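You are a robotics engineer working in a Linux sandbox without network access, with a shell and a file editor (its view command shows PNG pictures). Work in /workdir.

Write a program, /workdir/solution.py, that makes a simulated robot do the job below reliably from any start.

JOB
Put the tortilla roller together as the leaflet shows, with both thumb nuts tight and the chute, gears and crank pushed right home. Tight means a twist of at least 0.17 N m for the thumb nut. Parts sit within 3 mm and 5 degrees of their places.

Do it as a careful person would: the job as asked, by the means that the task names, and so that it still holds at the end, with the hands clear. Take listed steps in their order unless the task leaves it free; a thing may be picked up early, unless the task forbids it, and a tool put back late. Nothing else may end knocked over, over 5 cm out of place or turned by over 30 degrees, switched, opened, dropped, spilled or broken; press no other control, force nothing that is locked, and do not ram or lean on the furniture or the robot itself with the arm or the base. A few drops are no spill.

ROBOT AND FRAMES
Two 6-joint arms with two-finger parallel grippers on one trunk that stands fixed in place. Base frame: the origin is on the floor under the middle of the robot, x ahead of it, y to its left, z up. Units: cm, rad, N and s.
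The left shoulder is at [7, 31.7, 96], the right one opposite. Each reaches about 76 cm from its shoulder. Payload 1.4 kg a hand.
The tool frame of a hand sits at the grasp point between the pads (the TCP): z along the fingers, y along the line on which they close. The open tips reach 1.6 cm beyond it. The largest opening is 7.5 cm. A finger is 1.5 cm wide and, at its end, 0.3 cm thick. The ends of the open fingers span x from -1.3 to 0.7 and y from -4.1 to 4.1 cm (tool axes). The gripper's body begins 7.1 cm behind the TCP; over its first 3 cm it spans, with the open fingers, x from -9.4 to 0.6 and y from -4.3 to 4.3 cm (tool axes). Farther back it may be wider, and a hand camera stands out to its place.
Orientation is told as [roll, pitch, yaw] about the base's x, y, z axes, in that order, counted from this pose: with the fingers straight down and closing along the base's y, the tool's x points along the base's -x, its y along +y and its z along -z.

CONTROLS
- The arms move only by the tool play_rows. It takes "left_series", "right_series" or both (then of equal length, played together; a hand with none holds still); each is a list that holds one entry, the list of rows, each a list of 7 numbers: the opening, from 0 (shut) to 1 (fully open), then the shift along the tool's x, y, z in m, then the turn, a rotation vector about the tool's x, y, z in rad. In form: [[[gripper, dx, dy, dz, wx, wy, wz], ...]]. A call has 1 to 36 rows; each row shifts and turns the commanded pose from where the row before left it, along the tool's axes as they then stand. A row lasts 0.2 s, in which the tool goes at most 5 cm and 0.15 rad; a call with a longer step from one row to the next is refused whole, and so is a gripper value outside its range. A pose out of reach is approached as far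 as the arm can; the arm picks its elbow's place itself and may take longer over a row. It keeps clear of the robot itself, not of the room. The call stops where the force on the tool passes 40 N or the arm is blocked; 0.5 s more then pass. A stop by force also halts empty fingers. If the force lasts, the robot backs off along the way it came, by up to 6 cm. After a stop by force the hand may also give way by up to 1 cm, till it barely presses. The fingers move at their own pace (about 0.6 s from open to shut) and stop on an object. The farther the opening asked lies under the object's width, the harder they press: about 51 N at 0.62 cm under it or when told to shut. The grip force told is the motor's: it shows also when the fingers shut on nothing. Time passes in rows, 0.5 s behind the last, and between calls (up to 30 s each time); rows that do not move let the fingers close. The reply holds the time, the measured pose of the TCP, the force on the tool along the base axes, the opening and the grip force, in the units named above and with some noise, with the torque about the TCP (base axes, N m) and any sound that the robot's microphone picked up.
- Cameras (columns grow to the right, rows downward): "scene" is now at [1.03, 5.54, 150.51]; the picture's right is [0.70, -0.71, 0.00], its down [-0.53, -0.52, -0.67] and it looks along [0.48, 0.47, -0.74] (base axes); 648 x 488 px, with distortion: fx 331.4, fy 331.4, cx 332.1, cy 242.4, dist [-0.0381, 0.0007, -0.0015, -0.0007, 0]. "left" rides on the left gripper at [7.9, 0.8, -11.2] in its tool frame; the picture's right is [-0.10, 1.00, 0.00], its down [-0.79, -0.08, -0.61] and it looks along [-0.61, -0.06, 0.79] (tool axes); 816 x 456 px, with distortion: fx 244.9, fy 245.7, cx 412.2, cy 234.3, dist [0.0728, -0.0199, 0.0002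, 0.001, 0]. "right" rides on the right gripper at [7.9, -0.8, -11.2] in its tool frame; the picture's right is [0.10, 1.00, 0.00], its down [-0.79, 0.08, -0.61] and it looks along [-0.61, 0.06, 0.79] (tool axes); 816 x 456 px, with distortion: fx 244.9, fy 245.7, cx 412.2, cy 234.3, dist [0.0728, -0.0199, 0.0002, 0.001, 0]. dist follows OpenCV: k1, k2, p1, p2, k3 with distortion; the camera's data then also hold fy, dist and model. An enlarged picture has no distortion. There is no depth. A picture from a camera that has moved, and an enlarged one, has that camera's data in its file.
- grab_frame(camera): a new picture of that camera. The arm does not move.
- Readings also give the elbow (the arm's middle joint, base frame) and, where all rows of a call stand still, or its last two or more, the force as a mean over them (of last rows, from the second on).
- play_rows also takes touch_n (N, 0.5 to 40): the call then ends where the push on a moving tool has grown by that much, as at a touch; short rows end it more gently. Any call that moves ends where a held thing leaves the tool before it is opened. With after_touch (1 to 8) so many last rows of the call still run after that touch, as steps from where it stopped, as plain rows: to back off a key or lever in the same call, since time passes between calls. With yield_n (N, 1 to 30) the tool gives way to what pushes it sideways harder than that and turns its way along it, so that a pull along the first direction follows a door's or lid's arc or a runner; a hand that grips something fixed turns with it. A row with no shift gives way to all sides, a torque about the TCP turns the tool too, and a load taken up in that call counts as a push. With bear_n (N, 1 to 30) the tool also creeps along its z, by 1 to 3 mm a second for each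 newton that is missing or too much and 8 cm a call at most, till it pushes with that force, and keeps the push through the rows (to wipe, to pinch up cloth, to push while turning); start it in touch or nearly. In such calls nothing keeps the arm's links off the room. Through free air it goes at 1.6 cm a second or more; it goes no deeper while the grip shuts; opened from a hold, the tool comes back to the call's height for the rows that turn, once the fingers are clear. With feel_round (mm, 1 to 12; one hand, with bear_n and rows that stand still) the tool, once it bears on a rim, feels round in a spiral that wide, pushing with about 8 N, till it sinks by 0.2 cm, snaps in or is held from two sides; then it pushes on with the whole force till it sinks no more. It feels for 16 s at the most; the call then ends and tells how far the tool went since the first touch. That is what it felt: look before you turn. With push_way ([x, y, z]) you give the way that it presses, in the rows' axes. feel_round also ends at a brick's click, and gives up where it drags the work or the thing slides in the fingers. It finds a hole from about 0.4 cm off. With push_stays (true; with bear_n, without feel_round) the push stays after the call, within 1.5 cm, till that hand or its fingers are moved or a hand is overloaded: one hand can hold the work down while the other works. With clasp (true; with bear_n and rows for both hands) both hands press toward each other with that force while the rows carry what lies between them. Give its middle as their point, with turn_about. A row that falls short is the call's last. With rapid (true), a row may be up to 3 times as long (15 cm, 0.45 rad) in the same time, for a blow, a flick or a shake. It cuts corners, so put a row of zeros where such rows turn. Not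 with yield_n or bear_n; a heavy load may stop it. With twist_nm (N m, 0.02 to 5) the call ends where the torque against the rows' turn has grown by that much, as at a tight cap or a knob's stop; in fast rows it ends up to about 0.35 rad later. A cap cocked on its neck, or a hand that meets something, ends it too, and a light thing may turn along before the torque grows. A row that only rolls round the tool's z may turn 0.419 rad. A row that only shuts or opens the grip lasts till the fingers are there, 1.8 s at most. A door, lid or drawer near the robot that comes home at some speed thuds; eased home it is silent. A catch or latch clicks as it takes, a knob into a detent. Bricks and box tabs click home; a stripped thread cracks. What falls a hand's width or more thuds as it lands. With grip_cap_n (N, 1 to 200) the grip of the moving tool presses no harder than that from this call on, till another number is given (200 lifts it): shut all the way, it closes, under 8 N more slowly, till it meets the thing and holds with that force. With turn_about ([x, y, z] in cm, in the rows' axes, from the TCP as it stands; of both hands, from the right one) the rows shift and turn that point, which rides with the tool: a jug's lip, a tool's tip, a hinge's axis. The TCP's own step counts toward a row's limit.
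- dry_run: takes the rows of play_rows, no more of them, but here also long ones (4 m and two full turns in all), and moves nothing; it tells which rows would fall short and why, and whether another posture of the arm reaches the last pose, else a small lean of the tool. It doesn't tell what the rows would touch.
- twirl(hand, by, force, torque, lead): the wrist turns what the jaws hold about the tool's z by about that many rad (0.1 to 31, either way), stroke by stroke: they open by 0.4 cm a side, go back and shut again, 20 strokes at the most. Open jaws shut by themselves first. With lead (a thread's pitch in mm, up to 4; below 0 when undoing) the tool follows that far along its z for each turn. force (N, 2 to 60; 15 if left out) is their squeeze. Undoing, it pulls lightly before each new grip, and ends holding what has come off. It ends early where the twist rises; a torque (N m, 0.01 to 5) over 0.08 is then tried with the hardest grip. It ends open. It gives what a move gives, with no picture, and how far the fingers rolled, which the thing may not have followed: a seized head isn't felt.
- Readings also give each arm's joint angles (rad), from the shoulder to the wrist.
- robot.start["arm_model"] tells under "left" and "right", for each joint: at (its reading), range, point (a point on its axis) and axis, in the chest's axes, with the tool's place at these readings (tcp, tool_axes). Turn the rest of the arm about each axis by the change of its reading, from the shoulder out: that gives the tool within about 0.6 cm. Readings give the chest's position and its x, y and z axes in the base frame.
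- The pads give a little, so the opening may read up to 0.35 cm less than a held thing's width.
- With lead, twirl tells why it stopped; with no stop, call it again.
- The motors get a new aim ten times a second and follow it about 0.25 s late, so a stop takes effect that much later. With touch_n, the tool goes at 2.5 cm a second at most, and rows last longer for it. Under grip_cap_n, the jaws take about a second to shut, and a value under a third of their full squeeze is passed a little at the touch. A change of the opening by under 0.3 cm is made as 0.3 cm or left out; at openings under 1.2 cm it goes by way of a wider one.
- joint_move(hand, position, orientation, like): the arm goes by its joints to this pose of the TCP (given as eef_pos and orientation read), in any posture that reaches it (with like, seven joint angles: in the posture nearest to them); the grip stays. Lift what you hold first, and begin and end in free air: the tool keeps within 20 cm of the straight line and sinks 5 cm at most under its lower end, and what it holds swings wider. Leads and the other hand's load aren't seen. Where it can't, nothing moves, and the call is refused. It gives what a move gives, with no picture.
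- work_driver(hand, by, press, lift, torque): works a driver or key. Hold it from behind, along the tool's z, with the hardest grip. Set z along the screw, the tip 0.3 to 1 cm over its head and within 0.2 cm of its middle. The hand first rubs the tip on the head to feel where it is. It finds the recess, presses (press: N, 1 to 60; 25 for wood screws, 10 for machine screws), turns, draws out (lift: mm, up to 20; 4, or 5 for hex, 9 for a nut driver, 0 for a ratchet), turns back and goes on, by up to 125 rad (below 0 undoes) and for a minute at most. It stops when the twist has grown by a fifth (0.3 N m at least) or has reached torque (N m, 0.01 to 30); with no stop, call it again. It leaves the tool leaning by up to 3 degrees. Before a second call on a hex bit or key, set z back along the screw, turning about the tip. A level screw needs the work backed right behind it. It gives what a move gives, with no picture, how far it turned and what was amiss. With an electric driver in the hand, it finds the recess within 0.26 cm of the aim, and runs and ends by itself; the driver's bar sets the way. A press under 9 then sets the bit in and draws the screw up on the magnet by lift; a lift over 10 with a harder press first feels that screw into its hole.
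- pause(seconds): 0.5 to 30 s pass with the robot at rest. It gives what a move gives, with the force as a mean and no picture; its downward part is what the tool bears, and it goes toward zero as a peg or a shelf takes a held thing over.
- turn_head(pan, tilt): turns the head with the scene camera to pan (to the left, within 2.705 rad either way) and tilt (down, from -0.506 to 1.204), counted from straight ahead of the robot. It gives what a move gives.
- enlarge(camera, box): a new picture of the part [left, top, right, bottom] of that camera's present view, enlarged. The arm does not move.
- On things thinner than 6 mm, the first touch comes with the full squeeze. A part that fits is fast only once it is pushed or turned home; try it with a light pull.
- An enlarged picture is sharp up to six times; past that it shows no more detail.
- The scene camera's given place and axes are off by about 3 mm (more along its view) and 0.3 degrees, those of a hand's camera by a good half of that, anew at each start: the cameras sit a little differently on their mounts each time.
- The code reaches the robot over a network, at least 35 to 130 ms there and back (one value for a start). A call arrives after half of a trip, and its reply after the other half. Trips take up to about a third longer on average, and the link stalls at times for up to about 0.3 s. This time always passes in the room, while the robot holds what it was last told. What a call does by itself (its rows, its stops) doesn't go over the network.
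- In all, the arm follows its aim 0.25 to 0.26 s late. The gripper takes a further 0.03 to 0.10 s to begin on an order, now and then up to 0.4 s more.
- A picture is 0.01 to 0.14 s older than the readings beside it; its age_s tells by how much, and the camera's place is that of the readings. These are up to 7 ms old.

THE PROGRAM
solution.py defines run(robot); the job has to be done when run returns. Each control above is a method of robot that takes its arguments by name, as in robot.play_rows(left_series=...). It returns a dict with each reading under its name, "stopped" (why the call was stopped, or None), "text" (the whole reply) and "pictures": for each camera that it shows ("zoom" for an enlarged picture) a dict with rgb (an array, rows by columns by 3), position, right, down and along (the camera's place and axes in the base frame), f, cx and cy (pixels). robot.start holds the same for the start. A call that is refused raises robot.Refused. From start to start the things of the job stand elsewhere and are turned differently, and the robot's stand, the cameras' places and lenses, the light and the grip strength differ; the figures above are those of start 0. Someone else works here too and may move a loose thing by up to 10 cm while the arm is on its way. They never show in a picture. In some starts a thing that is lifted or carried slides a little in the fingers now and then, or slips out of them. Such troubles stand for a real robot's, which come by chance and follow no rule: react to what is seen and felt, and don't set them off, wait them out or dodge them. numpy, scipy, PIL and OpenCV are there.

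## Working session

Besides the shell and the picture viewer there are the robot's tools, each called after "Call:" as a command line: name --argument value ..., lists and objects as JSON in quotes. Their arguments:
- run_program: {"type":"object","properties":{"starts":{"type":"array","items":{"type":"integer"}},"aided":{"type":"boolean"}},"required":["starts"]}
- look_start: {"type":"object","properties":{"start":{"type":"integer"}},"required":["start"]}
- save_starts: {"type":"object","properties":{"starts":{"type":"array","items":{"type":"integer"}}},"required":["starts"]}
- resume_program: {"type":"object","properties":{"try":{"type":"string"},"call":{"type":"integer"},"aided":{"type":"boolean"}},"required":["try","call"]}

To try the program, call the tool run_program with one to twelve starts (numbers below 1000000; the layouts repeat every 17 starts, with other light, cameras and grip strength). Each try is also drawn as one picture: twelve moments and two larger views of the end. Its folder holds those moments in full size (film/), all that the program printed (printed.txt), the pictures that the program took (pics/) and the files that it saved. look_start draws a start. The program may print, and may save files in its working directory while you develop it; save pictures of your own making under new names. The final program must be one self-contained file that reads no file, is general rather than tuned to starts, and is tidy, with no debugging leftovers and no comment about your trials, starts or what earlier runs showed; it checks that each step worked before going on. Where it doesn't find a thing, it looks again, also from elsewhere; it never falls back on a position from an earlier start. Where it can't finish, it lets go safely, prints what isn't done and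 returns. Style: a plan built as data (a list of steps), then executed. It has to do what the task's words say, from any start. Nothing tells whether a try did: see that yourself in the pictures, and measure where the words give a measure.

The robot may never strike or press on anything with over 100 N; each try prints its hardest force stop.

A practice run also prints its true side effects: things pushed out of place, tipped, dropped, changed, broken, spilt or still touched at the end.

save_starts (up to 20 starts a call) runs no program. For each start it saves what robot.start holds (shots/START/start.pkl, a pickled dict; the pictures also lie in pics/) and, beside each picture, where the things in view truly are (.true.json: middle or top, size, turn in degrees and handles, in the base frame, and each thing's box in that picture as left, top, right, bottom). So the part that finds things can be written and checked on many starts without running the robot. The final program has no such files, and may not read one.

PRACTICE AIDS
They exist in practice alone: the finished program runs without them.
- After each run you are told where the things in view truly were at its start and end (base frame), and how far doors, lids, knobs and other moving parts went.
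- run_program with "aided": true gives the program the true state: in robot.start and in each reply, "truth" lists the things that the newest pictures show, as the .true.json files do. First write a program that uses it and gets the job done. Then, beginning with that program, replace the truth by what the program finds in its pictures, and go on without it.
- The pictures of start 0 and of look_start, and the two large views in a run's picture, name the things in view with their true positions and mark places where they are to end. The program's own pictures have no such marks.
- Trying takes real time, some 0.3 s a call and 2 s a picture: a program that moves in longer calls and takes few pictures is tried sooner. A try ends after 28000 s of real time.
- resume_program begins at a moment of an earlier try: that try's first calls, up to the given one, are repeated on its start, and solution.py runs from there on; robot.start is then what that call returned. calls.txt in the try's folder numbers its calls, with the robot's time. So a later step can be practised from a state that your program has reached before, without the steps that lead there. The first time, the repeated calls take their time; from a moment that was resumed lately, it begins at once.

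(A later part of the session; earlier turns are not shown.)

```bash
cd /workdir; cat src/z_main.py; cat src/k_steps.py
```

```text
# ---------------------------------------------------------------- the plan
# A slot gives a part's place in the machine's axes, the way out of it, how far out the part may sit once it is
# let go, the ways in, how to seat the part, and the roller whose square end it goes on.

Slot = collections.namedtuple('Slot', 'name kind place out loose entries seat shaft', defaults=[None])
Step = collections.namedtuple('Step', 'title action slot', defaults=[None])

BASE = Slot('base', CHUTE, (0, -1.1, BASE_TOP), -Y, 6.6, chute_entries, seat_chute)
REAR = Slot('rear', PLAIN, (0, AXLE_Y, AXLE_HEIGHT), Z, 0.4, roller_entries, seat_roller)
FRONT = Slot('front', FORMING, (0, -AXLE_Y, AXLE_HEIGHT), Z, 0.4, roller_entries, seat_roller)
LEFT_WALL = Slot('left wall', BAR, (-STUD_X, 0, 10.2), Z, 0.4, bar_entries, seat_firmly)
RIGHT_WALL = Slot('right wall', BAR, (STUD_X, 0, 10.2), Z, 0.4, bar_entries, seat_firmly)
LEFT_STUD = Slot('left stud', NUT, (-STUD_X, 0, 12.2), Z, 1.1, nut_entries, seat_nut)
RIGHT_STUD = Slot('right stud', NUT, (STUD_X, 0, 12.2), Z, 1.1, nut_entries, seat_nut)
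REAR_SQUARE = Slot('rear square', GEAR, (-9.45, AXLE_Y, AXLE_HEIGHT), -X, 1.7, gear_entries, seat_firmly, REAR)
FRONT_SQUARE = Slot('front square', GEAR, (-9.45, -AXLE_Y, AXLE_HEIGHT), -X, 1.7, gear_entries, seat_firmly, FRONT)
RIGHT_SQUARE = Slot('right square', CRANK, (8.62, -AXLE_Y, AXLE_HEIGHT), X, 1.9, crank_entries, seat_firmly, FRONT)
RODS = Slot('rods', HOPPER, (0, 0, 9.2), Z, 0.3, hopper_entries, seat_firmly)

PLAN = [
    Step('find the frame', locate_frame),
    Step('find the parts', survey),
    Step('learn where the hands truly are', calibrate_arms),
    Step('clear the way for the chute', clear_the_way),
    Step('set the chute on the base', put_in, BASE),
    Step('push the chute home', push_home, BASE),
    Step('lay the plain roller in the rear slots', put_in, REAR),
    Step('lay the forming roller in the front slots', put_in, FRONT),
    Step('put a bearing bar on the left wall', put_in, LEFT_WALL),
    Step('put a bearing bar on the right wall', put_in, RIGHT_WALL),
    Step('start a thumb nut on the left stud', put_in, LEFT_STUD),
    Step('tighten the left thumb nut', tighten, LEFT_STUD),
    Step('start a thumb nut on the right stud', put_in, RIGHT_STUD),
    Step('tighten the right thumb nut', tighten, RIGHT_STUD),
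    Step('put a gear on the plain roller', put_in, REAR_SQUARE),
    Step('push the rear gear home', push_home, REAR_SQUARE),
    Step('put a gear on the forming roller', put_in, FRONT_SQUARE),
    Step('push the front gear home', push_home, FRONT_SQUARE),
    Step('put the crank on the forming roller', put_in, RIGHT_SQUARE),
    Step('push the crank home', push_home, RIGHT_SQUARE),
    Step('set the hopper on the rods', put_in, RODS),
]
MOST_SETBACKS = 4


def free_the_hands(room):
    """Sets down whatever is still held, and parks the arms."""
    carry = room.carry
    if carry is not None and carry.arm.opening > 0.1:
        put_down(carry, Planner(room, carry.part).entry(carry, rest_first=True))
    elif carry is not None:
        carry.abandon()
    park(room)


def is_done(room, step):
    return step.title in room.done and (step.slot is None or room.part_in(step.slot) is not None)


def attempt(room, step, after_setback):
    if after_setback and room.hands:
        free_the_hands(room)
        survey(room)
    if step.slot is None:
        step.action(room)
    else:
        room.done -= {other.title for other in PLAN[PLAN.index(step):] if other.slot is step.slot}
        step.action(room, step.slot)
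    room.done.add(step.title)


def work(room, refused):
    setbacks, failed = collections.Counter(), False
    while step := next((step for step in PLAN if not is_done(room, step)), None):
        try:
            attempt(room, step, failed)
            failed = False
        except (Trouble, refused) as trouble:
            print(f'Setback at "{step.title}": {trouble}.')
            setbacks[step.title] += 1
            failed = True
            if setbacks[step.title] > MOST_SETBACKS:
                return


def run(robot):
    room = Room(Link(robot))
    work(room, robot.Refused)
    try:
        free_the_hands(room)
    except (Trouble, robot.Refused) as trouble:
        print(f'The hands are not clear: {trouble}.')
    undone = [step.title for step in PLAN if not is_done(room, step)]
    print('Not done: ' + '; '.join(undone) + '.' if undone else 'The tortilla roller is put together.')


# ---------------------------------------------------------------- the ways in: poses to pass, and how to seat the part

def chute_entries(goal):
    return [Entry([goal @ shift(0, y, z) for y, z in ((-13.9, 1.7), (-13.4, 1.7), (-12.4, 1.7), (-5.4, 1.5), (-5.4, 0))])]


def roller_entries(goal):
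    return [Entry([shift(z=z) @ goal for z in (4.35, *np.linspace(2.65, drop, 5))], 1.5 * drop) for drop in np.arange(6) * 0.3]


def bar_entries(goal):
    return [Entry([shift(z=z) @ goal for z in (3.5, 2.5, 1.6, 0)])]


def nut_entries(goal):
    return [Entry([shift(z=z) @ goal for z in (2.5, 1.5, 0.65)])]


def gear_entries(goal):
    return [Entry([goal @ shift(-out) for out in (3.4, 2.3, 1.4, short)], cost) for short, cost in ((0, 0), (0.45, 1.5), (0.85, 2.5), (1.1, 4))]


def crank_entries(goal):
    """The crank may go on its square any way round but with its arm toward the plain roller's end, which stands out."""
    backward = np.cross(Z, goal[:3, 0])
    return [Entry([pose @ shift(out) for out in (3.8, 2.6, 1.7, short)], short + 1 - pose[2, 2])
            for short in (0, 0.5, 1.0) for pose in goal @ np.array(spins(X, 4)) if -pose[:3, 2] @ backward < 0.9]


def hopper_entries(goal):
    return [Entry([shift(z=z) @ goal for z in (4.5, 2.4, 1.5, 0)])]


def seat_chute(carry, poses, way):
    if not carry.offer(poses[1], poses[2], carry.room.frame[:3, 0]):
        return False
    for pose in poses[3:]:
        carry.lead(pose, 12)
    carry.measure()
    return carry.short_of(poses[-1], way) < 1 and carry.short_of(poses[-1], -Z) < 0.6


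def seat_roller(carry, poses, way):
    carry.arm.home_in(carry.tool_for(poses[1]), 0.1, pace=0.5)
    for _ in range(2):
        carry.lead(poses[-1])
        carry.measure()
        ends = moved(carry.pose, (WALL_X * X, -WALL_X * X))[:, 2]
        if ends.max() < min(poses[-1][2, 3] + 0.6, TABLE + WALL_TOP + 0.1):
            return True
    return False


def seat_firmly(carry, poses, way):
    """Offers the part to its opening and feeds it on along the way, with a wiggle where it catches."""
    if not carry.offer(poses[1], poses[2]):
        return False
    for wiggle in (0, 0.06, -0.06):
        end = shift(*way * 0.1) @ turn(way, wiggle, poses[-1][:3, 3]) @ poses[-1]
        carry.lead(end, 9)
        carry.measure()
        if carry.short_of(poses[-1], way) < 0.3:
            return True
    return False


def seat_nut(carry, poses, way):
    """Sets the nut on the tip of its stud and gives it a first turn, pressing lightly."""
    arm = carry.arm
    if not carry.offer(poses[1], poses[2]):
        return False
    start = [turn(Z, -0.1 * k, carry.pose[:3, 3]) @ shift(z=-0.03 * min(k, 4)) @ arm.pose for k in range(1, 9)]
    angles = angles_for(arm.side, np.array(start))
    gaps = clearance(arm, angles, arm.opening, carry.room.obstacles(arm, [carry.part]))
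    free = (arm.slack(angles) > 0.08) & (angles[:, 2] > STRETCHED) & (gaps > 0.05)
    if free[0]:
        arm.play(start[:np.cumprod(free).sum()])
        carry.measure()
    return norm(gap(poses[2], carry.pose)[:3]) < 0.5


# ---------------------------------------------------------------- the steps

def home_of(room, slot, pose=None):
    """The slot's place, turned as the given pose is about the axis that the part may turn on."""
    home = room.frame @ shift(*slot.place)
    if pose is None:
        return home
    if slot.kind.axle is None and slot.shaft is None:
        return min(home @ slot.kind.alike, key=lambda M: norm(gap(M, pose)[3:]))
    axle = Z if slot.kind is NUT else X
    if (home[:3, :3] @ axle) @ (pose[:3, :3] @ axle) < 0 and slot.kind is GEAR:
        home = home @ turn(Z, np.pi)
    return home @ turn(axle, turn_of(inverse(home) @ pose) @ axle)


def view_from_head(room, part):
    park(room)
    view = register(room, 0.2, part.corners(1.0))
    if view is None:
        raise Trouble('the frame is not made out')
    view.blocked_by = room.sights([part]) + [(FRAME, room.frame)]
    return view


def view_from_hand(room, part):
    outward = unit(part.centre - moved(room.frame, (0, 5, 4)))
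    arm = look_from(room, part.centre, lambda ways: -3 * ways @ outward, (22, 27))
    sight(room, arm)
    return close_up(room, arm, part.corners(1.5), [part])


def fit_in_slot(room, slot, view):
    part, out = room.part_in(slot), room.frame[:3, :3] @ slot.out
    home, spin = home_of(room, slot, part.pose), 0.08 if part.kind is CRANK else 0.03 if slot.shaft else 0.006
    doubt = leeway(home, 0.05 + 0.15 * np.abs(slot.out) + 0.08 * X, (spin, 0.006, 0.006), room.frame)

    def best(poses):
        fits = [Fit(part.kind.shape, pose, [view], doubt, pivot=pose[:3, 3], most=500) for pose in poses]
        return max(fits, key=lambda fit: fit.match - 0.012 * norm(fit.state))

    turns = {CRANK: np.arange(-6, 7) * 0.2, GEAR: np.arange(-1, 2) * TOOTH / 3}.get(part.kind, [0])
    believed = shift(*out * ((part.pose - home)[:3, 3] @ out)) @ home
    home = home_of(room, slot, best([believed @ turn(X, angle) for angle in turns]).pose)
    return best([shift(*out * far) @ home for far in np.arange(0, slot.loose + 1, 0.45)])


def gauge(room, slot):
    """How far from home the part in this slot sits, as the scene camera sees it, or else a hand's."""
    part, out = room.part_in(slot), room.frame[:3, :3] @ slot.out
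    for view_of in (view_from_head, view_from_hand):
        view = view_of(room, part)
        fit = fit_in_slot(room, slot, view)
        pose = right_way_round(part.kind, fit.pose, view) if part.kind in ROLLERS else fit.pose
        far = float((pose - home_of(room, slot))[:3, 3] @ out)
        if pose is not fit.pose:
            break
        if fit.match > 0.45 and far < slot.loose:
            part.pose = shift(*out * far * (far > 0.3)) @ home_of(room, slot, pose)
            return far
    part.slot, part.pose, part.perched = None, pose, fit.match > 0.55
    room.toppled.add(part.kind)
    raise Trouble(f'the {part.kind.name} is not in its place')


def read_square(room, slot, attempt):
    """Looks closely at the square end of the roller that takes this slot's part. Returns how far it is turned."""
    axle, side = home_of(room, slot.shaft), np.sign(slot.place[0])
    wanted = room.frame[:3, :3] @ unit((side * (0.85, 0.5, 0.7)[attempt % 3], -0.35, (0.45, 0.75, 0.6)[attempt % 3]))
    target = moved(axle, side * 9.8 * X)
    arm = look_from(room, target, lambda ways: -5 * ways @ wanted)
    sight(room, arm)
    view = close_up(room, arm, target + corners((-2, -2, -1), (2, 2, 1)), [room.part_in(slot.shaft)])
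    stub = axle if side < 0 else axle @ shift(RIGHT_END - LEFT_END) @ turn(Z, np.pi)
    doubt = leeway(axle, (0.15, 0.06, 0.06), (0.12, 0.004, 0.004), axle)
    fit = best_of(Fit(STUB, stub @ turn(X, k * np.pi / 12), [view], doubt) for k in range(6))
    if fit.match < 0.5:
        raise Trouble('the end of the roller is not made out')
    across = fit.pose[:3, 1] @ axle[:3, :3]
    return np.arctan2(across[2], across[1])


def read_hole(room, part):
    """Looks at the gear's face and finds how its square hole is turned."""
    for steep in (0.75, 0.55, 0.9):
        arm = look_from(room, part.centre, lambda ways: 5 * np.abs(np.abs(ways @ part.pose[:3, 0]) - steep))
        view = refit(room, arm, part)
        poses, scores = part.pose @ np.array(spins(X, 28)[:7]), []
        for pose in poses:
            outline = Outline(GEAR.shape, pose, view, 4000)
            hole = np.linalg.norm(outline.points[:, 1:], axis=1) < 0.8
            scores.append(outline.support()[hole].sum() / (hole.sum() + 3))
        if max(scores) > max(0.35, 1.15 * sorted(scores)[-2]):
            part.pose = poses[np.argmax(scores)]
            return
    raise Trouble('the hole of the gear is not made out')


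def choose_part(room, slot):
    """The loose part of the slot's kind that is easiest to take."""
    def price(part):
        grip = min(pick_costs(room, arm, part, part.pose).min() for arm in room.hands)
        return min(grip, 20) + 0.05 * norm(part.centre - home_of(room, slot)[:3, 3])

    parts = [part for part in room.parts if part.kind is slot.kind and part.slot is None and part.pose is not None]
    if not parts:
        raise Trouble(f'no {slot.kind.name} is to be seen')
    return min(parts, key=price)


def take(room, planner):
    """Lifts the planner's part and returns the carry; or drags it to where it is easier to take, and returns None."""
    hold = hover(room, planner)
    pinch(room, planner.part, hold)
    if hold.drag is None:
        lift(room.carry)
    else:
        drag(room.carry, hold.drag)
        survey(room)
    return room.carry


CHUTE_WAY = [box((-7.1, -14.5, 0), (7.1, -9.5, 9)), box((-7.1, -23, 2.4), (7.1, -9.5, 9))]
TURNING_PLACES = [[box((x - 8.2, -24.6, 0), (x + 8.2, -9.5, 9))] for x in (0, 2, -2, 4, -4)]


def parts_in(room, solids):
    loose = [part for part in room.parts if len(part.kind.grips) and part.kind is not CHUTE and part.pose is not None]
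    return [part for part in loose if Obstacles(solids).distance(moved(part.pose, part.kind.skin), 1.0).min() < 0]


def set_aside(room, solids):
    """Takes the parts that lie in these solids elsewhere."""
    for _ in range(8):
        for part in parts_in(room, solids)[:1]:
            planner = Planner(room, part, keep_free=solids)
            if take(room, planner) and not put_down(room.carry, planner.entry(room.carry, rest_first=True)):
                survey(room)
    if parts_in(room, solids):
        raise Trouble('something still lies in the way')


def clear_the_way(room):
    """Makes room for the chute to pass, and to be set down on its way if it has to be turned round."""
    way = placed(CHUTE_WAY, room.frame)
    set_aside(room, way)
    hold = Planner(room, choose_part(room, BASE), chute_entries(home_of(room, BASE))).hold(room.hands)
    if hold is None or hold.cost > 3 * DETOUR:
        set_aside(room, way + min((placed(place, room.frame) for place in TURNING_PLACES), key=lambda place: len(parts_in(room, place))))


def put_in(room, slot):
    """Fetches a part and seats it in the slot, setting it down on the way where it needs another grip."""
    part, way, misses = choose_part(room, slot), -room.frame[:3, :3] @ slot.out, 0
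    for _ in range(10):
        if room.carry is None:
            goal = home_of(room, slot) @ turn(X, read_square(room, slot, misses) if slot.shaft else 0)
            if part.kind is GEAR:
                read_hole(room, part)
            planner, misses_here = Planner(room, part, slot.entries(goal)), 0
            if not take(room, planner):
                part = choose_part(room, slot)
                continue
        carry = room.carry
        entry = planner.entry(carry, rest_first=misses_here == 2)
        if entry.rest is not None:
            if not put_down(carry, entry):
                survey(room)
                part = choose_part(room, slot)
            continue
        carry.bring(entry.poses[0])
        carry.align(entry.poses[0], 0.25)
        if slot.seat(carry, entry.poses, way):
            carry.let_go()
            part.slot = slot.name
            gauge(room, slot)
            return
        misses, misses_here = misses + 1, misses_here + 1
        for pose in entry.poses[1::-1]:
            carry.arm.glide(carry.tool_for(pose), 0.6)
    raise Trouble(f'the {part.kind.name} does not go in')


def reach_to_push(room, part, tools, opening, way, far):
    """Takes the fingertips just short of the part with the best of these tool poses. Returns the arm and that pose."""
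    stages = np.stack([shift(*way * share) @ tools for share in (-2, -0.7, far / 2, far)], 1)
    around = room.obstacles(None, [other for other in room.parts if other is part or other.kind in ROLLERS])
    offers = []
    for arm in room.hands:
        angles, prices = strain(arm, stages)
        gaps = clearance(arm, angles[:, :2], opening, room.obstacles(None)), clearance(arm, angles[:, 2:], opening, around)
        prices = prices + squeeze(gaps[0].min(1)) + squeeze(gaps[1].min(1)) + 0.5 * np.abs(angles[:, 0, 0])
        offers.append((prices.min(), arm, prices.argmin()))
    price, arm, best = min(offers, key=lambda offer: offer[0])
    if not np.isfinite(price):
        raise Trouble(f'no hand can push the {part.kind.name}')
    arm.asked = opening
    arm.grip(opening)
    go_to(room, arm, stages[best, 0])
    sight(room, arm)
    arm.home_in(stages[best, 1])
    return arm, tools[best]


def push_chute(room, part, way, far, firmness):
    """Pushes on the chute's slope with the shut fingertips, which slip on a little once it is home."""
    azimuths = heading(room.frame) + np.arange(60, 121, 15) * DEG
    spot, leans = moved(part.pose, (0, -5.8, 0.85)), np.arange(35, 66, 5) * DEG
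    tools = np.concatenate([tools_at(spot, azimuths, leans, [roll * DEG], np.array([FINGER_EDGE, 0.27 * np.sign(roll), FINGER_END]))
                            for roll in range(-90, 91, 30)])
    arm, tool = reach_to_push(room, part, tools, 0, way, far + 1.3)
    arm.glide(shift(*way * 0.5) @ tool, 0.4)
    arm.glide(shift(*way * (far + 1.3) - Z * (0.15 + 0.04 * far)) @ tool, 0.4, touch_n=15 + 8 * firmness)
    arm.glide(shift(z=0.5) @ arm.pose @ shift(z=-3), 0.6)


def push_hub(room, part, way, far, firmness):
    """Pushes a gear or the crank along its shaft with a fingertip on either side of the hole."""
    face = part.pose[:3, 3] - way * (0.8 if part.kind is GEAR else 2.2)
    downs = [rotation(way * tilt * DEG) @ -Z for tilt in range(-70, 71, 5)]
    tools = np.array([rigid(np.array([way, np.cross(z, way), z]).T, face) @ turn(Y, lean * DEG) @ shift(-0.6, 0, -1.45)
                      for z in downs for lean in (15, 25, 35, 45)])
    arm, tool = reach_to_push(room, part, tools, 1.4, way, far)
    arm.bear(way, 8 + 4 * firmness, 12)
    arm.bear(way, 1, 4)
    arm.glide(shift(*-way * 2) @ arm.pose, 0.6)


def push_home(room, slot):
    part, way = room.part_in(slot), -room.frame[:3, :3] @ slot.out
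    for firmness in range(3):
        far = max((home_of(room, slot) - part.pose)[:3, 3] @ way, 0)
        (push_chute if part.kind is CHUTE else push_hub)(room, part, way, far, firmness)
        part.pose = shift(*way * far) @ part.pose
        if gauge(room, slot) < 0.17:
            return
    raise Trouble(f'the {part.kind.name} does not go home')


NUT_OPENING, TIGHT = 3.4, 0.42


def best_stroke(room, nut):
    """The arm and the tool poses for the longest clockwise stroke round the nut's axis."""
    point, obstacles, offers = moved(nut.pose, (0, 0, 1.15)), room.obstacles(None, [nut]), []
    for arm, lean, roll in itertools.product(room.hands, np.arange(0, 56, 5) * DEG, (0, np.pi)):
        azimuths = np.arctan2(point[1] - 30 * arm.side, point[0] - 6) + np.arange(180, -180, -5) * DEG
        tools = tools_at(point, azimuths, [lean], [roll], np.array([-0.1, 0, 1.1]))
        angles = angles_for(arm.side, tools)
        free = (arm.slack(angles) > 0.08) & (angles[:, 2] > STRETCHED)
        if free.any():
            free[free] = clearance(arm, angles[free], NUT_OPENING, obstacles) > 0.15
            run_ = max(np.split(np.arange(len(free)), np.flatnonzero(~free)), key=len)[1:]
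            offers.append((len(run_) - 6 * lean, arm, tools[run_]))
    worth, arm, tools = max(offers, key=lambda offer: offer[0], default=(0, None, None))
    if worth < 4:
        raise Trouble('no hand can turn the nut')
    return arm, tools


def nut_height(room, arm, slot):
    nut, seat = room.part_in(slot), home_of(room, slot)
    doubt = leeway(seat, (0.05, 0.05, 0.2), (0.01, 0.01, 0.06))
    for _ in range(2):
        sight(room, arm)
        view = close_up(room, arm, nut.corners(1.0), [nut])
        fit = best_of(Fit(NUT.shape, nut.pose @ phase, [view], doubt) for phase in phases(NUT))
        if fit.match > 0.45:
            return np.clip(fit.pose[2, 3] - seat[2, 3], 0, 1)
        arm.glide(shift(z=2) @ arm.pose, 0.6)
    gauge(room, slot)
    raise Trouble('the nut is not made out on its stud')


def tighten(room, slot):
    """Runs the nut down stroke by stroke; where it resists, twists it on little by little and measures the torque."""
    nut, seat = room.part_in(slot), home_of(room, slot)
    arm, tools = best_stroke(room, nut)
    first, sweep = shift(z=seat[2, 3] - nut.pose[2, 3]) @ tools[0], (len(tools) - 1) * 5 * DEG
    high, resists, tight, gripped = nut.pose[2, 3] - seat[2, 3], False, False, False

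    def tool_at(angle):
        return turn(Z, -angle, seat[:3, 3]) @ shift(z=high) @ first

    def twist():
        return arm.told('wrist_torque')[2] + np.cross((arm.pose - seat)[:3, 3] / 100, arm.force)[2]

    def stroke(start, end, opening, pace, **options):
        angles = start + (end - start) * np.array([0, 0, *eased(int(abs(end - start) / pace) + 3)])
        return arm.play([tool_at(angle) for angle in angles], [opening] * len(angles), rapid=True, **options)

    arm.asked = NUT_OPENING
    go_to(room, arm, shift(z=2.5) @ tool_at(0))
    for count in range(int(12 * 2 * np.pi / sweep)):
        if count % 5 == 0 or not gripped:
            high = nut_height(room, arm, slot)
        arm.home_in(tool_at(0), 0.3)
        before = arm.pose
        if resists:
            arm.grip(0)
            for _ in range(min(int(sweep / 0.06), 9)):
                arm.play([turn(Z, -0.06, seat[:3, 3]) @ arm.pose])
                if tight := twist() > TIGHT:
                    break
            resists = twist() > TIGHT / 2
        else:
            resists = stroke(0, sweep, 0, 0.16 if high < 0.12 else 0.28, twist_nm=0.7 * TIGHT) or twist() > 0.7 * TIGHT
        gripped = abs(arm.opening - 2.25) < 0.4
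        resists, tight = resists and gripped, tight and gripped
        if tight:
            break
        turned = np.clip(wrap(-turn_of(arm.pose @ inverse(before))[2] - sweep / 2) + sweep / 2, 0, sweep)
        high = max(high - 0.1 * turned / (2 * np.pi), 0)
        nut.pose = shift(z=high) @ seat
        stroke(turned, 0, NUT_OPENING, 0.33)
    arm.grip(NUT_OPENING)
    arm.glide(shift(z=2.5) @ arm.pose, 0.6)
    if gauge(room, slot) > 0.25 or not tight:
        raise Trouble('the nut is not tight')
```

```bash
cd /workdir; echo '{"setbacks":2,"verb":0,"cap":2000}' > dev/opt.json; cat mock.sh; cat log.sh; (timeout 560 ./mock.sh 0 2>&1 | tail -40)
```

```text
#!/bin/bash
cd /workdir/dev; export OMP_NUM_THREADS=1 OPENBLAS_NUM_THREADS=1
python mock.py $1 0 1 2 3 4 5 6 7 8 > /tmp/m1.txt 2>&1 & python mock.py $1 9 10 11 12 13 14 15 16 > /tmp/m2.txt 2>&1; wait; cat /tmp/m1.txt /tmp/m2.txt
#!/bin/bash
# log.sh RUN[_startK] [from-regex] [lines]  : the log from a step on
d=$(ls -d /workdir/runs/$(printf %03d ${1%%_*})_*$( [[ $1 == *_* ]] && echo "start${1##*_}") | head -1)
if [ -z "$2" ]; then grep -E '^(==|Setback| gauge| hold| entry| square|Trace)' $d/log.txt; else awk -v r="$2" '$0~r{f=1} f' $d/log.txt | head -${3:-60} | cut -c1-${4:-170}; fi
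 0 ch:l11 > ch:l2 pl:l2 fo:l5 ba:l2 ba:l2 nu:l1 Tl240 nu:l1 Tl240 ge:l2 ge:l8 cr:l5 ho:l1 | 713s cpu 23 OK
 1 ba:l23 > ch:r2 pl:l6 fo:l5 ba:l2 ba:l148 > ba:r3 nu:l1 Tl155 nu:l1 Tr125 ge:l2 ge:l3 cr:r6 ho:r1 | 753s cpu 46 OK
 2 nu:l23 > ch:r12 > ch:l2 [route slow 8s] pl:l5 fo:l4 ba:l2 ba:r3 nu:l1 Tl155 nu:r1 Tr125 ge:l2 ge:l3 cr:r5 ho:r1 | 751s cpu 42 OK
 3 nu:r23 > ch:r2 pl:l2 fo:l4 ba:l3 ba:r3 nu:l1 Tl135 nu:r1 Tr145 ge:l3 ge:l3 cr:r6 ho:r1 | 704s cpu 34 OK
 4 ch:r2 pl:l3 fo:l4 ba:l2 ba:l3 nu:l1 Tl155 nu:l1 Tr125 ge:l2 ge:l15 > ge:l3 cr:r8 > cr:l6 ho:r1 | 767s cpu 39 OK
 5 ba:l23 > ch:r2 pl:l21 > pl:l1 fo:l4 ba:l2 ba:l3 nu:l1 Tl155 nu:l2 Tr125 ge:l3 ge:l2 cr:r6 ho:r1 | 751s cpu 31 OK
 6 ch:r11 > ch:r2 pl:l20 > pl:l1 fo:l5 ba:l3 ba:r3 nu:l1 Tl145 nu:r1 Tr135 ge:l2 ge:l2 cr:r5 ho:r1 | 741s cpu 31 OK
 7 nu:l24 > ch:r2 pl:l22 > pl:l2 fo:l4 ba:l3 ba:r3 nu:l1 Tl145 nu:l1 Tr135 ge:l2 ge:l3 cr:r6 ho:r1 | 751s cpu 41 OK
 8 ba:l23 > nu:r24 > ch:r12 > ch:l3 pl:l21 > pl:l2 fo:l4 ba:l2 ba:l3 nu:l1 Tl155 nu:r1 Tr125 ge:l3 ge:l2 cr:r6 ho:r1 | 794s cpu 53 OK
 9 ba:l23 > nu:l23 > ch:r11 > ch:l2 pl:l2 fo:l4 ba:l2 ba:r3 nu:l1 Tl155 nu:r1 Tr125 ge:l3 ge:l2 cr:r5 ho:r2 | 767s cpu 42 OK
10 ch:r2 [route slow 8s] pl:l10 fo:l4 ba:l2 ba:l3 nu:l1 Tl155 nu:l1 Tr125 ge:l2 ge:l2 cr:r6 ho:r1 | 710s cpu 26 OK
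11 ch:r12 > ch:l2 pl:l3 fo:l4 ba:l3 ba:r3 nu:l1 Tl155 nu:r1 Tr125 ge:l2 ge:l3 cr:r7 ho:r1 | 724s cpu 18 OK
12 nu:l24 > nu:l24 > ch:r12 > ch:l2 pl:l3 fo:l4 ba:l3 ba:l14~ ba:l6 > ba:l3 nu:l1 Tl145 nu:l1 Tl115 ge:l3 ge:l3 cr:r6 ho:r1 | 811s cpu 68 OK
13 ba:l23 > ch:r2 pl:l18~ pl:l3 fo:l4 ba:l3 ba:r13~ ba:r4 nu:l1 Tl145 nu:r1 Tr155 ge:l3 ge:l2 cr:r6 ho:r1 | 784s cpu 64 OK
14 ch:r2 pl:l21 > pl:l1 fo:l4 ba:l3 ba:r83~ ba:r15~ ba:r6 nu:l1 Tl155 nu:l1 Tr125 ge:l3 ge:l3 cr:r5 ho:r1 | 782s cpu 48 OK
15 ba:l23 > ch:r11 > ch:l2 [route slow 7s] pl:l7 fo:l4 ba:l2 ba:l13~ ba:l4 nu:l1 Tl155 nu:l1 Tr125 ge:l3 ge:l3 cr:r6 ho:r1 | 790s cpu 61 OK
16 ch:r2 pl:l2 fo:l5 ba:l3 ba:r12 > ba:l3 nu:l1 Tl155 nu:l1 Tr125 ge:l2 ge:l3 cr:r6 ho:r1 | 728s cpu 21 OK
```

```bash
cd /workdir; cat src/i_hands.py
```

```text
# ---------------------------------------------------------------- handling parts

FRAME_BOX = corners((-9, -8, 3), (9, 8, 14))
FIT_FLOOR = np.diag(np.array([0.012] * 3 + [0.0006] * 3) ** 2)
# Where to offer a part, time after time: along the line in which its place is least sure, across that, and how twisted.
OFFERS = [(0, 0, 0), (0.16, 0, 0), (-0.16, 0, 0), (0.08, 0.14, 0.08), (0.08, -0.14, -0.08), (0.3, 0, 0), (0, 0, -0.08), (0, 0, 0.08),
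          (-0.08, 0.14, 0), (-0.08, -0.14, 0), (0.24, 0.14, 0), (0.24, -0.14, 0), (-0.3, 0, 0)]


def travel(room, arm, end, pace=3.5):
    """Takes the arm round everything to these joint angles, with the part that it holds."""
    carry = room.carry if room.carry and room.carry.arm is arm else None
    load = carry and moved(carry.held, carry.part.kind.skin)
    way = route(arm, arm.angles, end, max(arm.opening, arm.asked), room.obstacles(arm, [carry and carry.part]), load)
    if way is None:
        raise Trouble(f'the {arm.name} arm finds no free way')
    stopped = arm.follow(way, pace)
    if stopped:
        raise Trouble(f'the {arm.name} arm was stopped: {stopped}')


def park(room, but=None):
    for arm in room.arms:
        if arm is not but and norm(arm.angles - arm.home) > 0.1:
            travel(room, arm, arm.home)


def go_to(room, arm, tool):
    park(room, arm)
    travel(room, arm, angles_for(arm.side, tool))


def sight(room, arm, points=None, without=(), more=()):
    """Looks at the frame, and so learns where the hand truly is. Returns the view, or None if the frame isn't made out."""
    view = arm.look(moved(room.frame, FRAME_BOX) if points is None else points)
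    view.blocked_by += room.sights(without) + list(more)
    pivot = moved(room.frame, (0, 0, 8))
    fit = Fit(FRAME, room.frame, [view], 1.5 * arm.doubt(pivot), pivot=pivot, most=1200)
    if fit.match < 0.5 or fit.count < 120:
        return None
    arm.learn(room.frame @ inverse(fit.pose) @ arm.pose, fit.spread + FIT_FLOOR, pivot)
    view.pose, view.blocked_by = arm.pose @ arm.mount, [(hand_shape(arm.opening), arm.pose)]
    return view


def close_up(room, arm, points, without):
    view = arm.look(points)
    view.blocked_by += room.sights([room.board, *without]) + [(FRAME, room.frame)]
    return view


def tools_at(point, azimuths, leans, rolls, contact):
    """Tool poses that put the contact (tool axes) on the point, leaning from straight down toward each azimuth."""
    turns = np.array([(azimuth, -lean, roll) for azimuth in azimuths for lean in leans for roll in rolls])
    tools = np.tile(np.eye(4), (len(turns), 1, 1))
    tools[:, :3, :3] = Rotation.from_euler('ZYZ', turns).as_matrix() @ DOWNWARD
    tools[:, :3, 3] = point - tools[:, :3, :3] @ contact
    return tools


def effort(arm, angles):
    return np.linalg.norm((angles - arm.angles) * JOINT_LEVERS, axis=1) / 60 + 0.1 / arm.slack(angles)


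def calibrate(room, arm):
    """Shows the frame to the hand's camera in a few unlike postures; tells whether it was made out in enough of them."""
    arm.check_mount()
    tried, seen = [], 0
    for _ in range(8):
        options = viewpoints(room, arm, moved(room.frame, (0, 0, 7)), (28, 34) if seen else (32, 40), 4 if seen else 6)[0]
        if not len(options) or seen == 4:
            break
        price = effort(arm, options)
        for angles in tried:
            price += 4 * np.exp(-np.linalg.norm((options - angles) * [2, 2, 2, 1.5, 1.5, 0.8], axis=1))
        travel(room, arm, options[np.argmin(price)])
        tried.append(arm.angles)
        seen += sight(room, arm) is not None
    return seen >= 3


def calibrate_arms(room):
    for arm in room.arms:
        park(room, arm)
        if arm not in room.hands and calibrate(room, arm):
            room.hands.append(arm)
    if not room.hands:
        raise Trouble('neither hand makes out the frame')


def look_from(room, target, price_of, distances=(18, 22), arms=None):
    """Takes a hand's camera to where it sees the target freely, from a direction with a low price. Returns the arm."""
    obstacles, offers = room.obstacles(None), []
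    for arm in arms or room.hands:
        angles, eyes = viewpoints(room, arm, target, distances, 2.5)
        if len(angles):
            ways = (eyes - target) / np.linalg.norm(eyes - target, axis=1, keepdims=True)
            gaps = obstacles.distance(target + ways[:, None] * np.arange(3, 16.0)[:, None], 1.0).min(1)
            prices = effort(arm, angles) + price_of(ways) + 5 * (1 - np.maximum(gaps, 0))
            offers.append((prices.min(), arm, angles[prices.argmin()]))
    if not offers:
        raise Trouble('no hand can look there')
    _, arm, angles = min(offers, key=lambda offer: offer[0])
    park(room, arm)
    arm.asked = WIDEST
    travel(room, arm, angles)
    return arm


def best_of(fits):
    return max(fits, key=lambda fit: fit.match)


def phases(kind):
    """The turns from which to fit a part with teeth or ridges."""
    pitch = {GEAR: TOOTH, NUT: RIDGE}.get(kind)
    return [turn(kind.axle, share * pitch) for share in (0, -1 / 3, 1 / 3)] if pitch else [np.eye(4)]


def fit_lying(kind, pose, view, shifts, yaw, most=700):
    """Fits a part that lies on a level surface. A gear is fitted by its patch of colour first, then by its teeth."""
    def doubt(shifts, yaw):
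        free = leeway(pose, shifts, (0.005, 0.005, yaw))
        return free if kind.axle is None else np.column_stack([free, np.append(np.zeros(3), pose[:3, :3] @ kind.axle * 0.05)])

    if kind is GEAR and shifts[0] > 0.2:
        patches = view.stencil('gold', 0.7 * view.focal[0] / moved(inverse(view.pose), pose[:3, 3])[2])
        pose = Fit(GEAR_BLANK, pose, [patches], leeway(pose, shifts, (0.005, 0.005, yaw)), most=280).pose
        shifts, yaw = np.minimum(shifts, 0.15), min(yaw, 0.05)
    return best_of(Fit(kind.shape, pose @ phase, [view], doubt(shifts, yaw), most=most) for phase in phases(kind))


def end_match(kind, pose, view):
    """How well the two tips of a roller show where they would be with it lying this way round."""
    lengthwise, scores = unit(np.subtract(*view.project(moved(pose, (X, -X))))), []
    for spin in np.arange(12) * np.pi / 24:
        outline = Outline(kind.shape, pose @ turn(X, spin), view, 2500)
        x = outline.points[:, 0]
        tips = ((x < kind.shape.low[0] + 0.15) | (x > kind.shape.high[0] - 0.15)) & (np.abs(outline.across @ lengthwise) > 0.6)
        scores.append(outline.support()[tips].sum() / (tips.sum() + 3) if tips.any() else 0)
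    return np.mean(np.sort(scores)[-4:])


def right_way_round(kind, pose, view, trust=1.0):
    """The roller's pose, turned end for end if its tips speak against it; the more it is trusted, the plainer they must."""
    other = turn(Z, np.pi, pose[:3, 3]) @ pose
    return other if end_match(kind, other, view) > (1 + 2 * trust) * end_match(kind, pose, view) + 0.15 * trust else pose


def refit(room, arm, part, shifts=(0.5, 0.5, 0.35), yaw=0.06):
    """Looks at a lying part from the hand and corrects its pose. Returns the view."""
    kind, view = part.kind, close_up(room, arm, part.corners(1.0 + shifts[0]), [part])
    fit = fit_lying(kind, part.pose, view, shifts, yaw)
    if fit.match < 0.65 or fit.weakest < 0.45:
        around = (fit_lying(kind, shift(*M[:3, 0]) @ part.pose, view, (0.5, 0.5, 0.2), 0.08) for M in spins(Z, 6))
        wider = best_of([fit_lying(kind, part.pose, view, (1.2, 1.2, 0.3), 0.15), *around])
        fit = wider if wider.match > fit.match + 0.05 else fit
    if fit.match < (0.7 if shifts[0] > 0.2 else 0.5) and kind in room.toppled and not part.perched:
        spot = shift(*part.centre[:2], room.ground(part.centre))
        other = best_of(fit_lying(kind, spot @ pose, view, (0.8, 0.8, 0.15), 0.1, 280) for pose in lying(kind, kind.rests))
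        fit = other if other.match > max(0.6, fit.match + 0.07) else fit
    if fit.match < 0.5 or fit.weakest < 0.3 or fit.count < 60:
        part.perched = False
        room.toppled.add(kind)
        room.missed_at[kind].append(part.centre)
        raise Trouble(f'the {kind.name} is not where it was')
    part.pose = fit.pose
    return view


class Carry:
    """A part in a hand; `held` is its pose in the tool's axes."""

    def __init__(self, room, part, hold):
        self.room, self.part, self.arm, self.width = room, part, hold.arm, hold.width
        self.held, self.match = inverse(hold.grip), 0.7

    @property
    def pose(self):
        return self.arm.pose @ self.held

    def tool_for(self, pose):
        return pose @ inverse(self.held)

    def gripping(self):
        return max(self.width - 0.6, 0.1) < self.arm.opening < self.width + 0.5

    def block(self, view):
        view.blocked_by = view.blocked_by[:1] + self.room.sights([self.part, self.room.board]) + [(FRAME, self.room.frame)]
        return view

    def made_out(self):
        """Looks closely at how the part lies in the hand, and tells whether it is found there, or else is out of sight."""
        kind, tool, best = self.part.kind, self.arm.pose, None
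        self.part.pose = self.pose
        view = self.block(self.arm.look(self.part.corners(1.0)))
        for scale in (1, 3, 8):
            doubt = leeway(tool, np.array([0.15, 0.04, 0.15]) * scale, np.array([0.015, 0.04, 0.015]) * scale, tool)
            fit = Fit(kind.shape, self.pose, [view], doubt, pivot=moved(tool, (0, 0, 1)))
            if best is None or fit.match + fit.weakest > best.match + best.weakest + 0.08:
                best = fit
            if best.match > self.match - 0.07 and best.weakest > 0.45:
                break
            if best.count < 40:
                return True
        if best.match < 0.45 or best.weakest < 0.25:
            return False
        self.held, self.part.pose, self.match = inverse(tool) @ best.pose, best.pose, best.match
        return True

    def inspect(self):
        if not (self.gripping() and self.made_out()):
            raise Trouble(f'the {self.part.kind.name} has slipped')

    def has_slid(self, view):
        """Whether a wider view shows the part elsewhere in the hand than it was."""
        tool = self.arm.pose
        doubt = np.hstack([leeway(tool, (0.1, 0.1, 0.01), 0, view.pose)[:, :3], leeway(tool, 0, (0.01, 0.03, 0.01), tool)[:, 3:]])
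        fit = Fit(self.part.kind.shape, self.pose, [self.block(view)], doubt)
        change = doubt @ fit.state
        return fit.match < self.match - 0.1 or norm(change[:3]) > 0.06 or norm(change[3:]) * self.part.kind.size > 0.15

    def bring(self, pose):
        travel(self.room, self.arm, angles_for(self.arm.side, self.tool_for(pose)), 2.5)

    def watch(self):
        """Looks at the part with the scene camera, and so learns where the hand is."""
        view = self.room.scene(self.part.corners(1.0), [self.part])
        view.blocked_by.append((FRAME, self.room.frame))
        pivot = self.part.centre
        fit = Fit(self.part.kind.shape, self.pose, [view], 2 * self.arm.doubt(pivot), pivot=pivot)
        if fit.match < 0.55 or fit.count < 120:
            return False
        self.arm.learn(self.tool_for(fit.pose), fit.spread + 9 * FIT_FLOOR, pivot)
        return True

    def measure(self):
        """Finds the part's pose from what the cameras see of it and of the frame."""
        self.part.pose = self.pose
        points = np.vstack([self.part.corners(0.5), moved(self.room.frame, FRAME_BOX)])
        view = sight(self.room, self.arm, points, [self.part], [(self.part.kind.shape, self.pose)])
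        if view is None or not self.gripping() or self.has_slid(view):
            self.inspect()
        known = (self.part.kind.size > 12 and self.watch()) or view is not None
        self.part.pose = self.pose
        return known

    def align(self, pose, within):
        for _ in range(3):
            known = self.measure()
            miss = gap(self.pose, pose)
            if known and norm(miss[:3]) < within and norm(miss[3:]) * max(self.part.kind.size, 6) < 3 * within:
                return
            self.arm.glide(self.tool_for(pose))

    def offer(self, near, inside, unsure=None):
        """Offers the part to its opening, each time a little elsewhere, till it has gone in. Tells whether it has."""
        way = unit((inside - near)[:3, 3])
        sideways = unit(np.cross(way, (self.arm.pose @ self.arm.mount - self.pose)[:3, 3] if unsure is None else unsure))
        across = np.array([np.cross(sideways, way), sideways])
        for *offset, twist in OFFERS:
            aside = nudge(np.append(offset @ across, way * twist * (self.part.kind in (GEAR, CRANK))), near[:3, 3])
            self.arm.play([self.tool_for(shift(*-way * back) @ aside @ near) for back in (0.5, 0.5, 0.25, 0.05)])
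            self.measure()
            self.arm.play([self.tool_for(aside @ between(near, inside, share)) for share in (0, 0.05, 0.15, 0.3, 0.5, 0.75, 1)])
            self.measure()
            miss = gap(inside, self.pose)
            if miss[:3] @ way > -0.33 and norm(across @ miss[:3]) < 0.3 and norm(across @ miss[3:]) < 0.12:
                return True
            self.arm.glide(shift(*-way * (0.4 + norm((inside - near)[:3, 3]))) @ self.arm.pose)
        return False

    def lead(self, pose, touch=10):
        """Takes the part slowly to the pose, unless it meets something."""
        self.arm.glide(self.tool_for(pose), 0.4, touch_n=touch)

    def short_of(self, pose, way):
        return float((pose[:3, 3] - self.pose[:3, 3]) @ way)

    def let_go(self):
        self.part.pose, self.room.carry = self.pose, None
        self.arm.grip(self.width + LET_GO)
        self.arm.glide(self.arm.pose @ shift(z=-3), 0.6)

    def abandon(self):
        """Lets go without knowing how the part comes to rest."""
        self.let_go()
        self.room.toppled.add(self.part.kind)


def hover(room, planner):
    """Takes a hand over the lying part and makes sure of its place. Returns the hold to take."""
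    part = planner.part
    for tries in range(4):
        hold, believed = part.pose is not None and planner.hold(room.hands), part.pose
        if not hold:
            break
        arm, tool = hold.arm, believed @ hold.same @ hold.grip @ shift(*HOVER * hold.side)
        wide = min(hold.width + 3, WIDEST)
        arm.asked = wide if clearance(arm, angles_for(arm.side, tool), wide, room.obstacles(None)) > 0.7 else hold.width + REACH_IN
        go_to(room, arm, tool)
        if norm(part.centre - room.frame[:3, 3]) < 22:
            sight(room, arm)
        view = refit(room, arm, part)
        if not tries and room.ground(part.centre) > TABLE and norm(gap(believed, part.pose)[:2]) > 1.6:
            survey(room)
            continue
        if part.kind in ROLLERS:
            part.pose = right_way_round(part.kind, part.pose, view)
        hold = planner.hold([arm], arm.pose)
        if hold is not None and norm(gap(tool, part.pose @ hold.same @ hold.grip @ shift(*HOVER * hold.side)) * [1, 1, 1, 5, 5, 5]) < 2.5:
            return hold
    raise Trouble(f'no hand can take the {part.kind.name}')


def pinch(room, part, hold):
    """Goes down from where the hand hovers, and shuts it on the part."""
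    arm, grip = hold.arm, hold.same @ hold.grip
    arm.asked = hold.width + REACH_IN
    arm.glide(part.pose @ grip @ shift(*2 * hold.side))
    refit(room, arm, part, (0.15, 0.15, 0.15), 0.02)
    tool = part.pose @ grip
    room.poor_holds.append(tool)
    if arm.play([tool @ shift(*far * hold.side) for far in (1.8, 1.6, 1.2, 0.7, 0.25, 0)], touch_n=20) or arm.home_in(tool, 0.12, 1):
        arm.glide(tool @ shift(*HOVER * hold.side))
        raise Trouble(f'the hand met something on its way to the {part.kind.name}')
    arm.grip(0)
    room.carry = Carry(room, part, hold)


def lift(carry):
    """Lifts the part a little, and puts it back if it doesn't lie in the hand as it should."""
    arm, part, start = carry.arm, carry.part, carry.arm.pose
    arm.glide(shift(z=3.5 if part.perched else 1.5) @ start, 0.5)
    if not (carry.gripping() and carry.made_out()):
        arm.glide(start, 0.5, touch_n=15)
        carry.abandon()
        raise Trouble(f'the {part.kind.name} is not held well')
    part.perched = False
    carry.room.missed_at[part.kind].clear()
    carry.room.poor_holds.pop()


def drag(carry, poses):
    """Draws the part through these poses and leaves it there."""
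    tools = [carry.tool_for(pose) for pose in poses]
    carry.arm.play([step for a, b in zip([carry.arm.pose, *tools], tools) for step in carry.arm.line(a, b, 0.7)])
    carry.abandon()


def put_down(carry, entry):
    """Sets the part on the table. Tells whether it is sure to lie as planned."""
    pose, planned = entry.poses[-1], carry.tool_for(entry.poses[-1])
    carry.bring(entry.poses[0])
    sure = carry.made_out() and np.allclose(entry.rest, pose) and norm(gap(planned, carry.tool_for(pose))[3:]) < 0.12
    carry.arm.glide(carry.tool_for(pose) if sure else planned, 0.4, touch_n=12)
    carry.let_go() if sure else carry.abandon()
    carry.part.pose = entry.rest
    return sure
```

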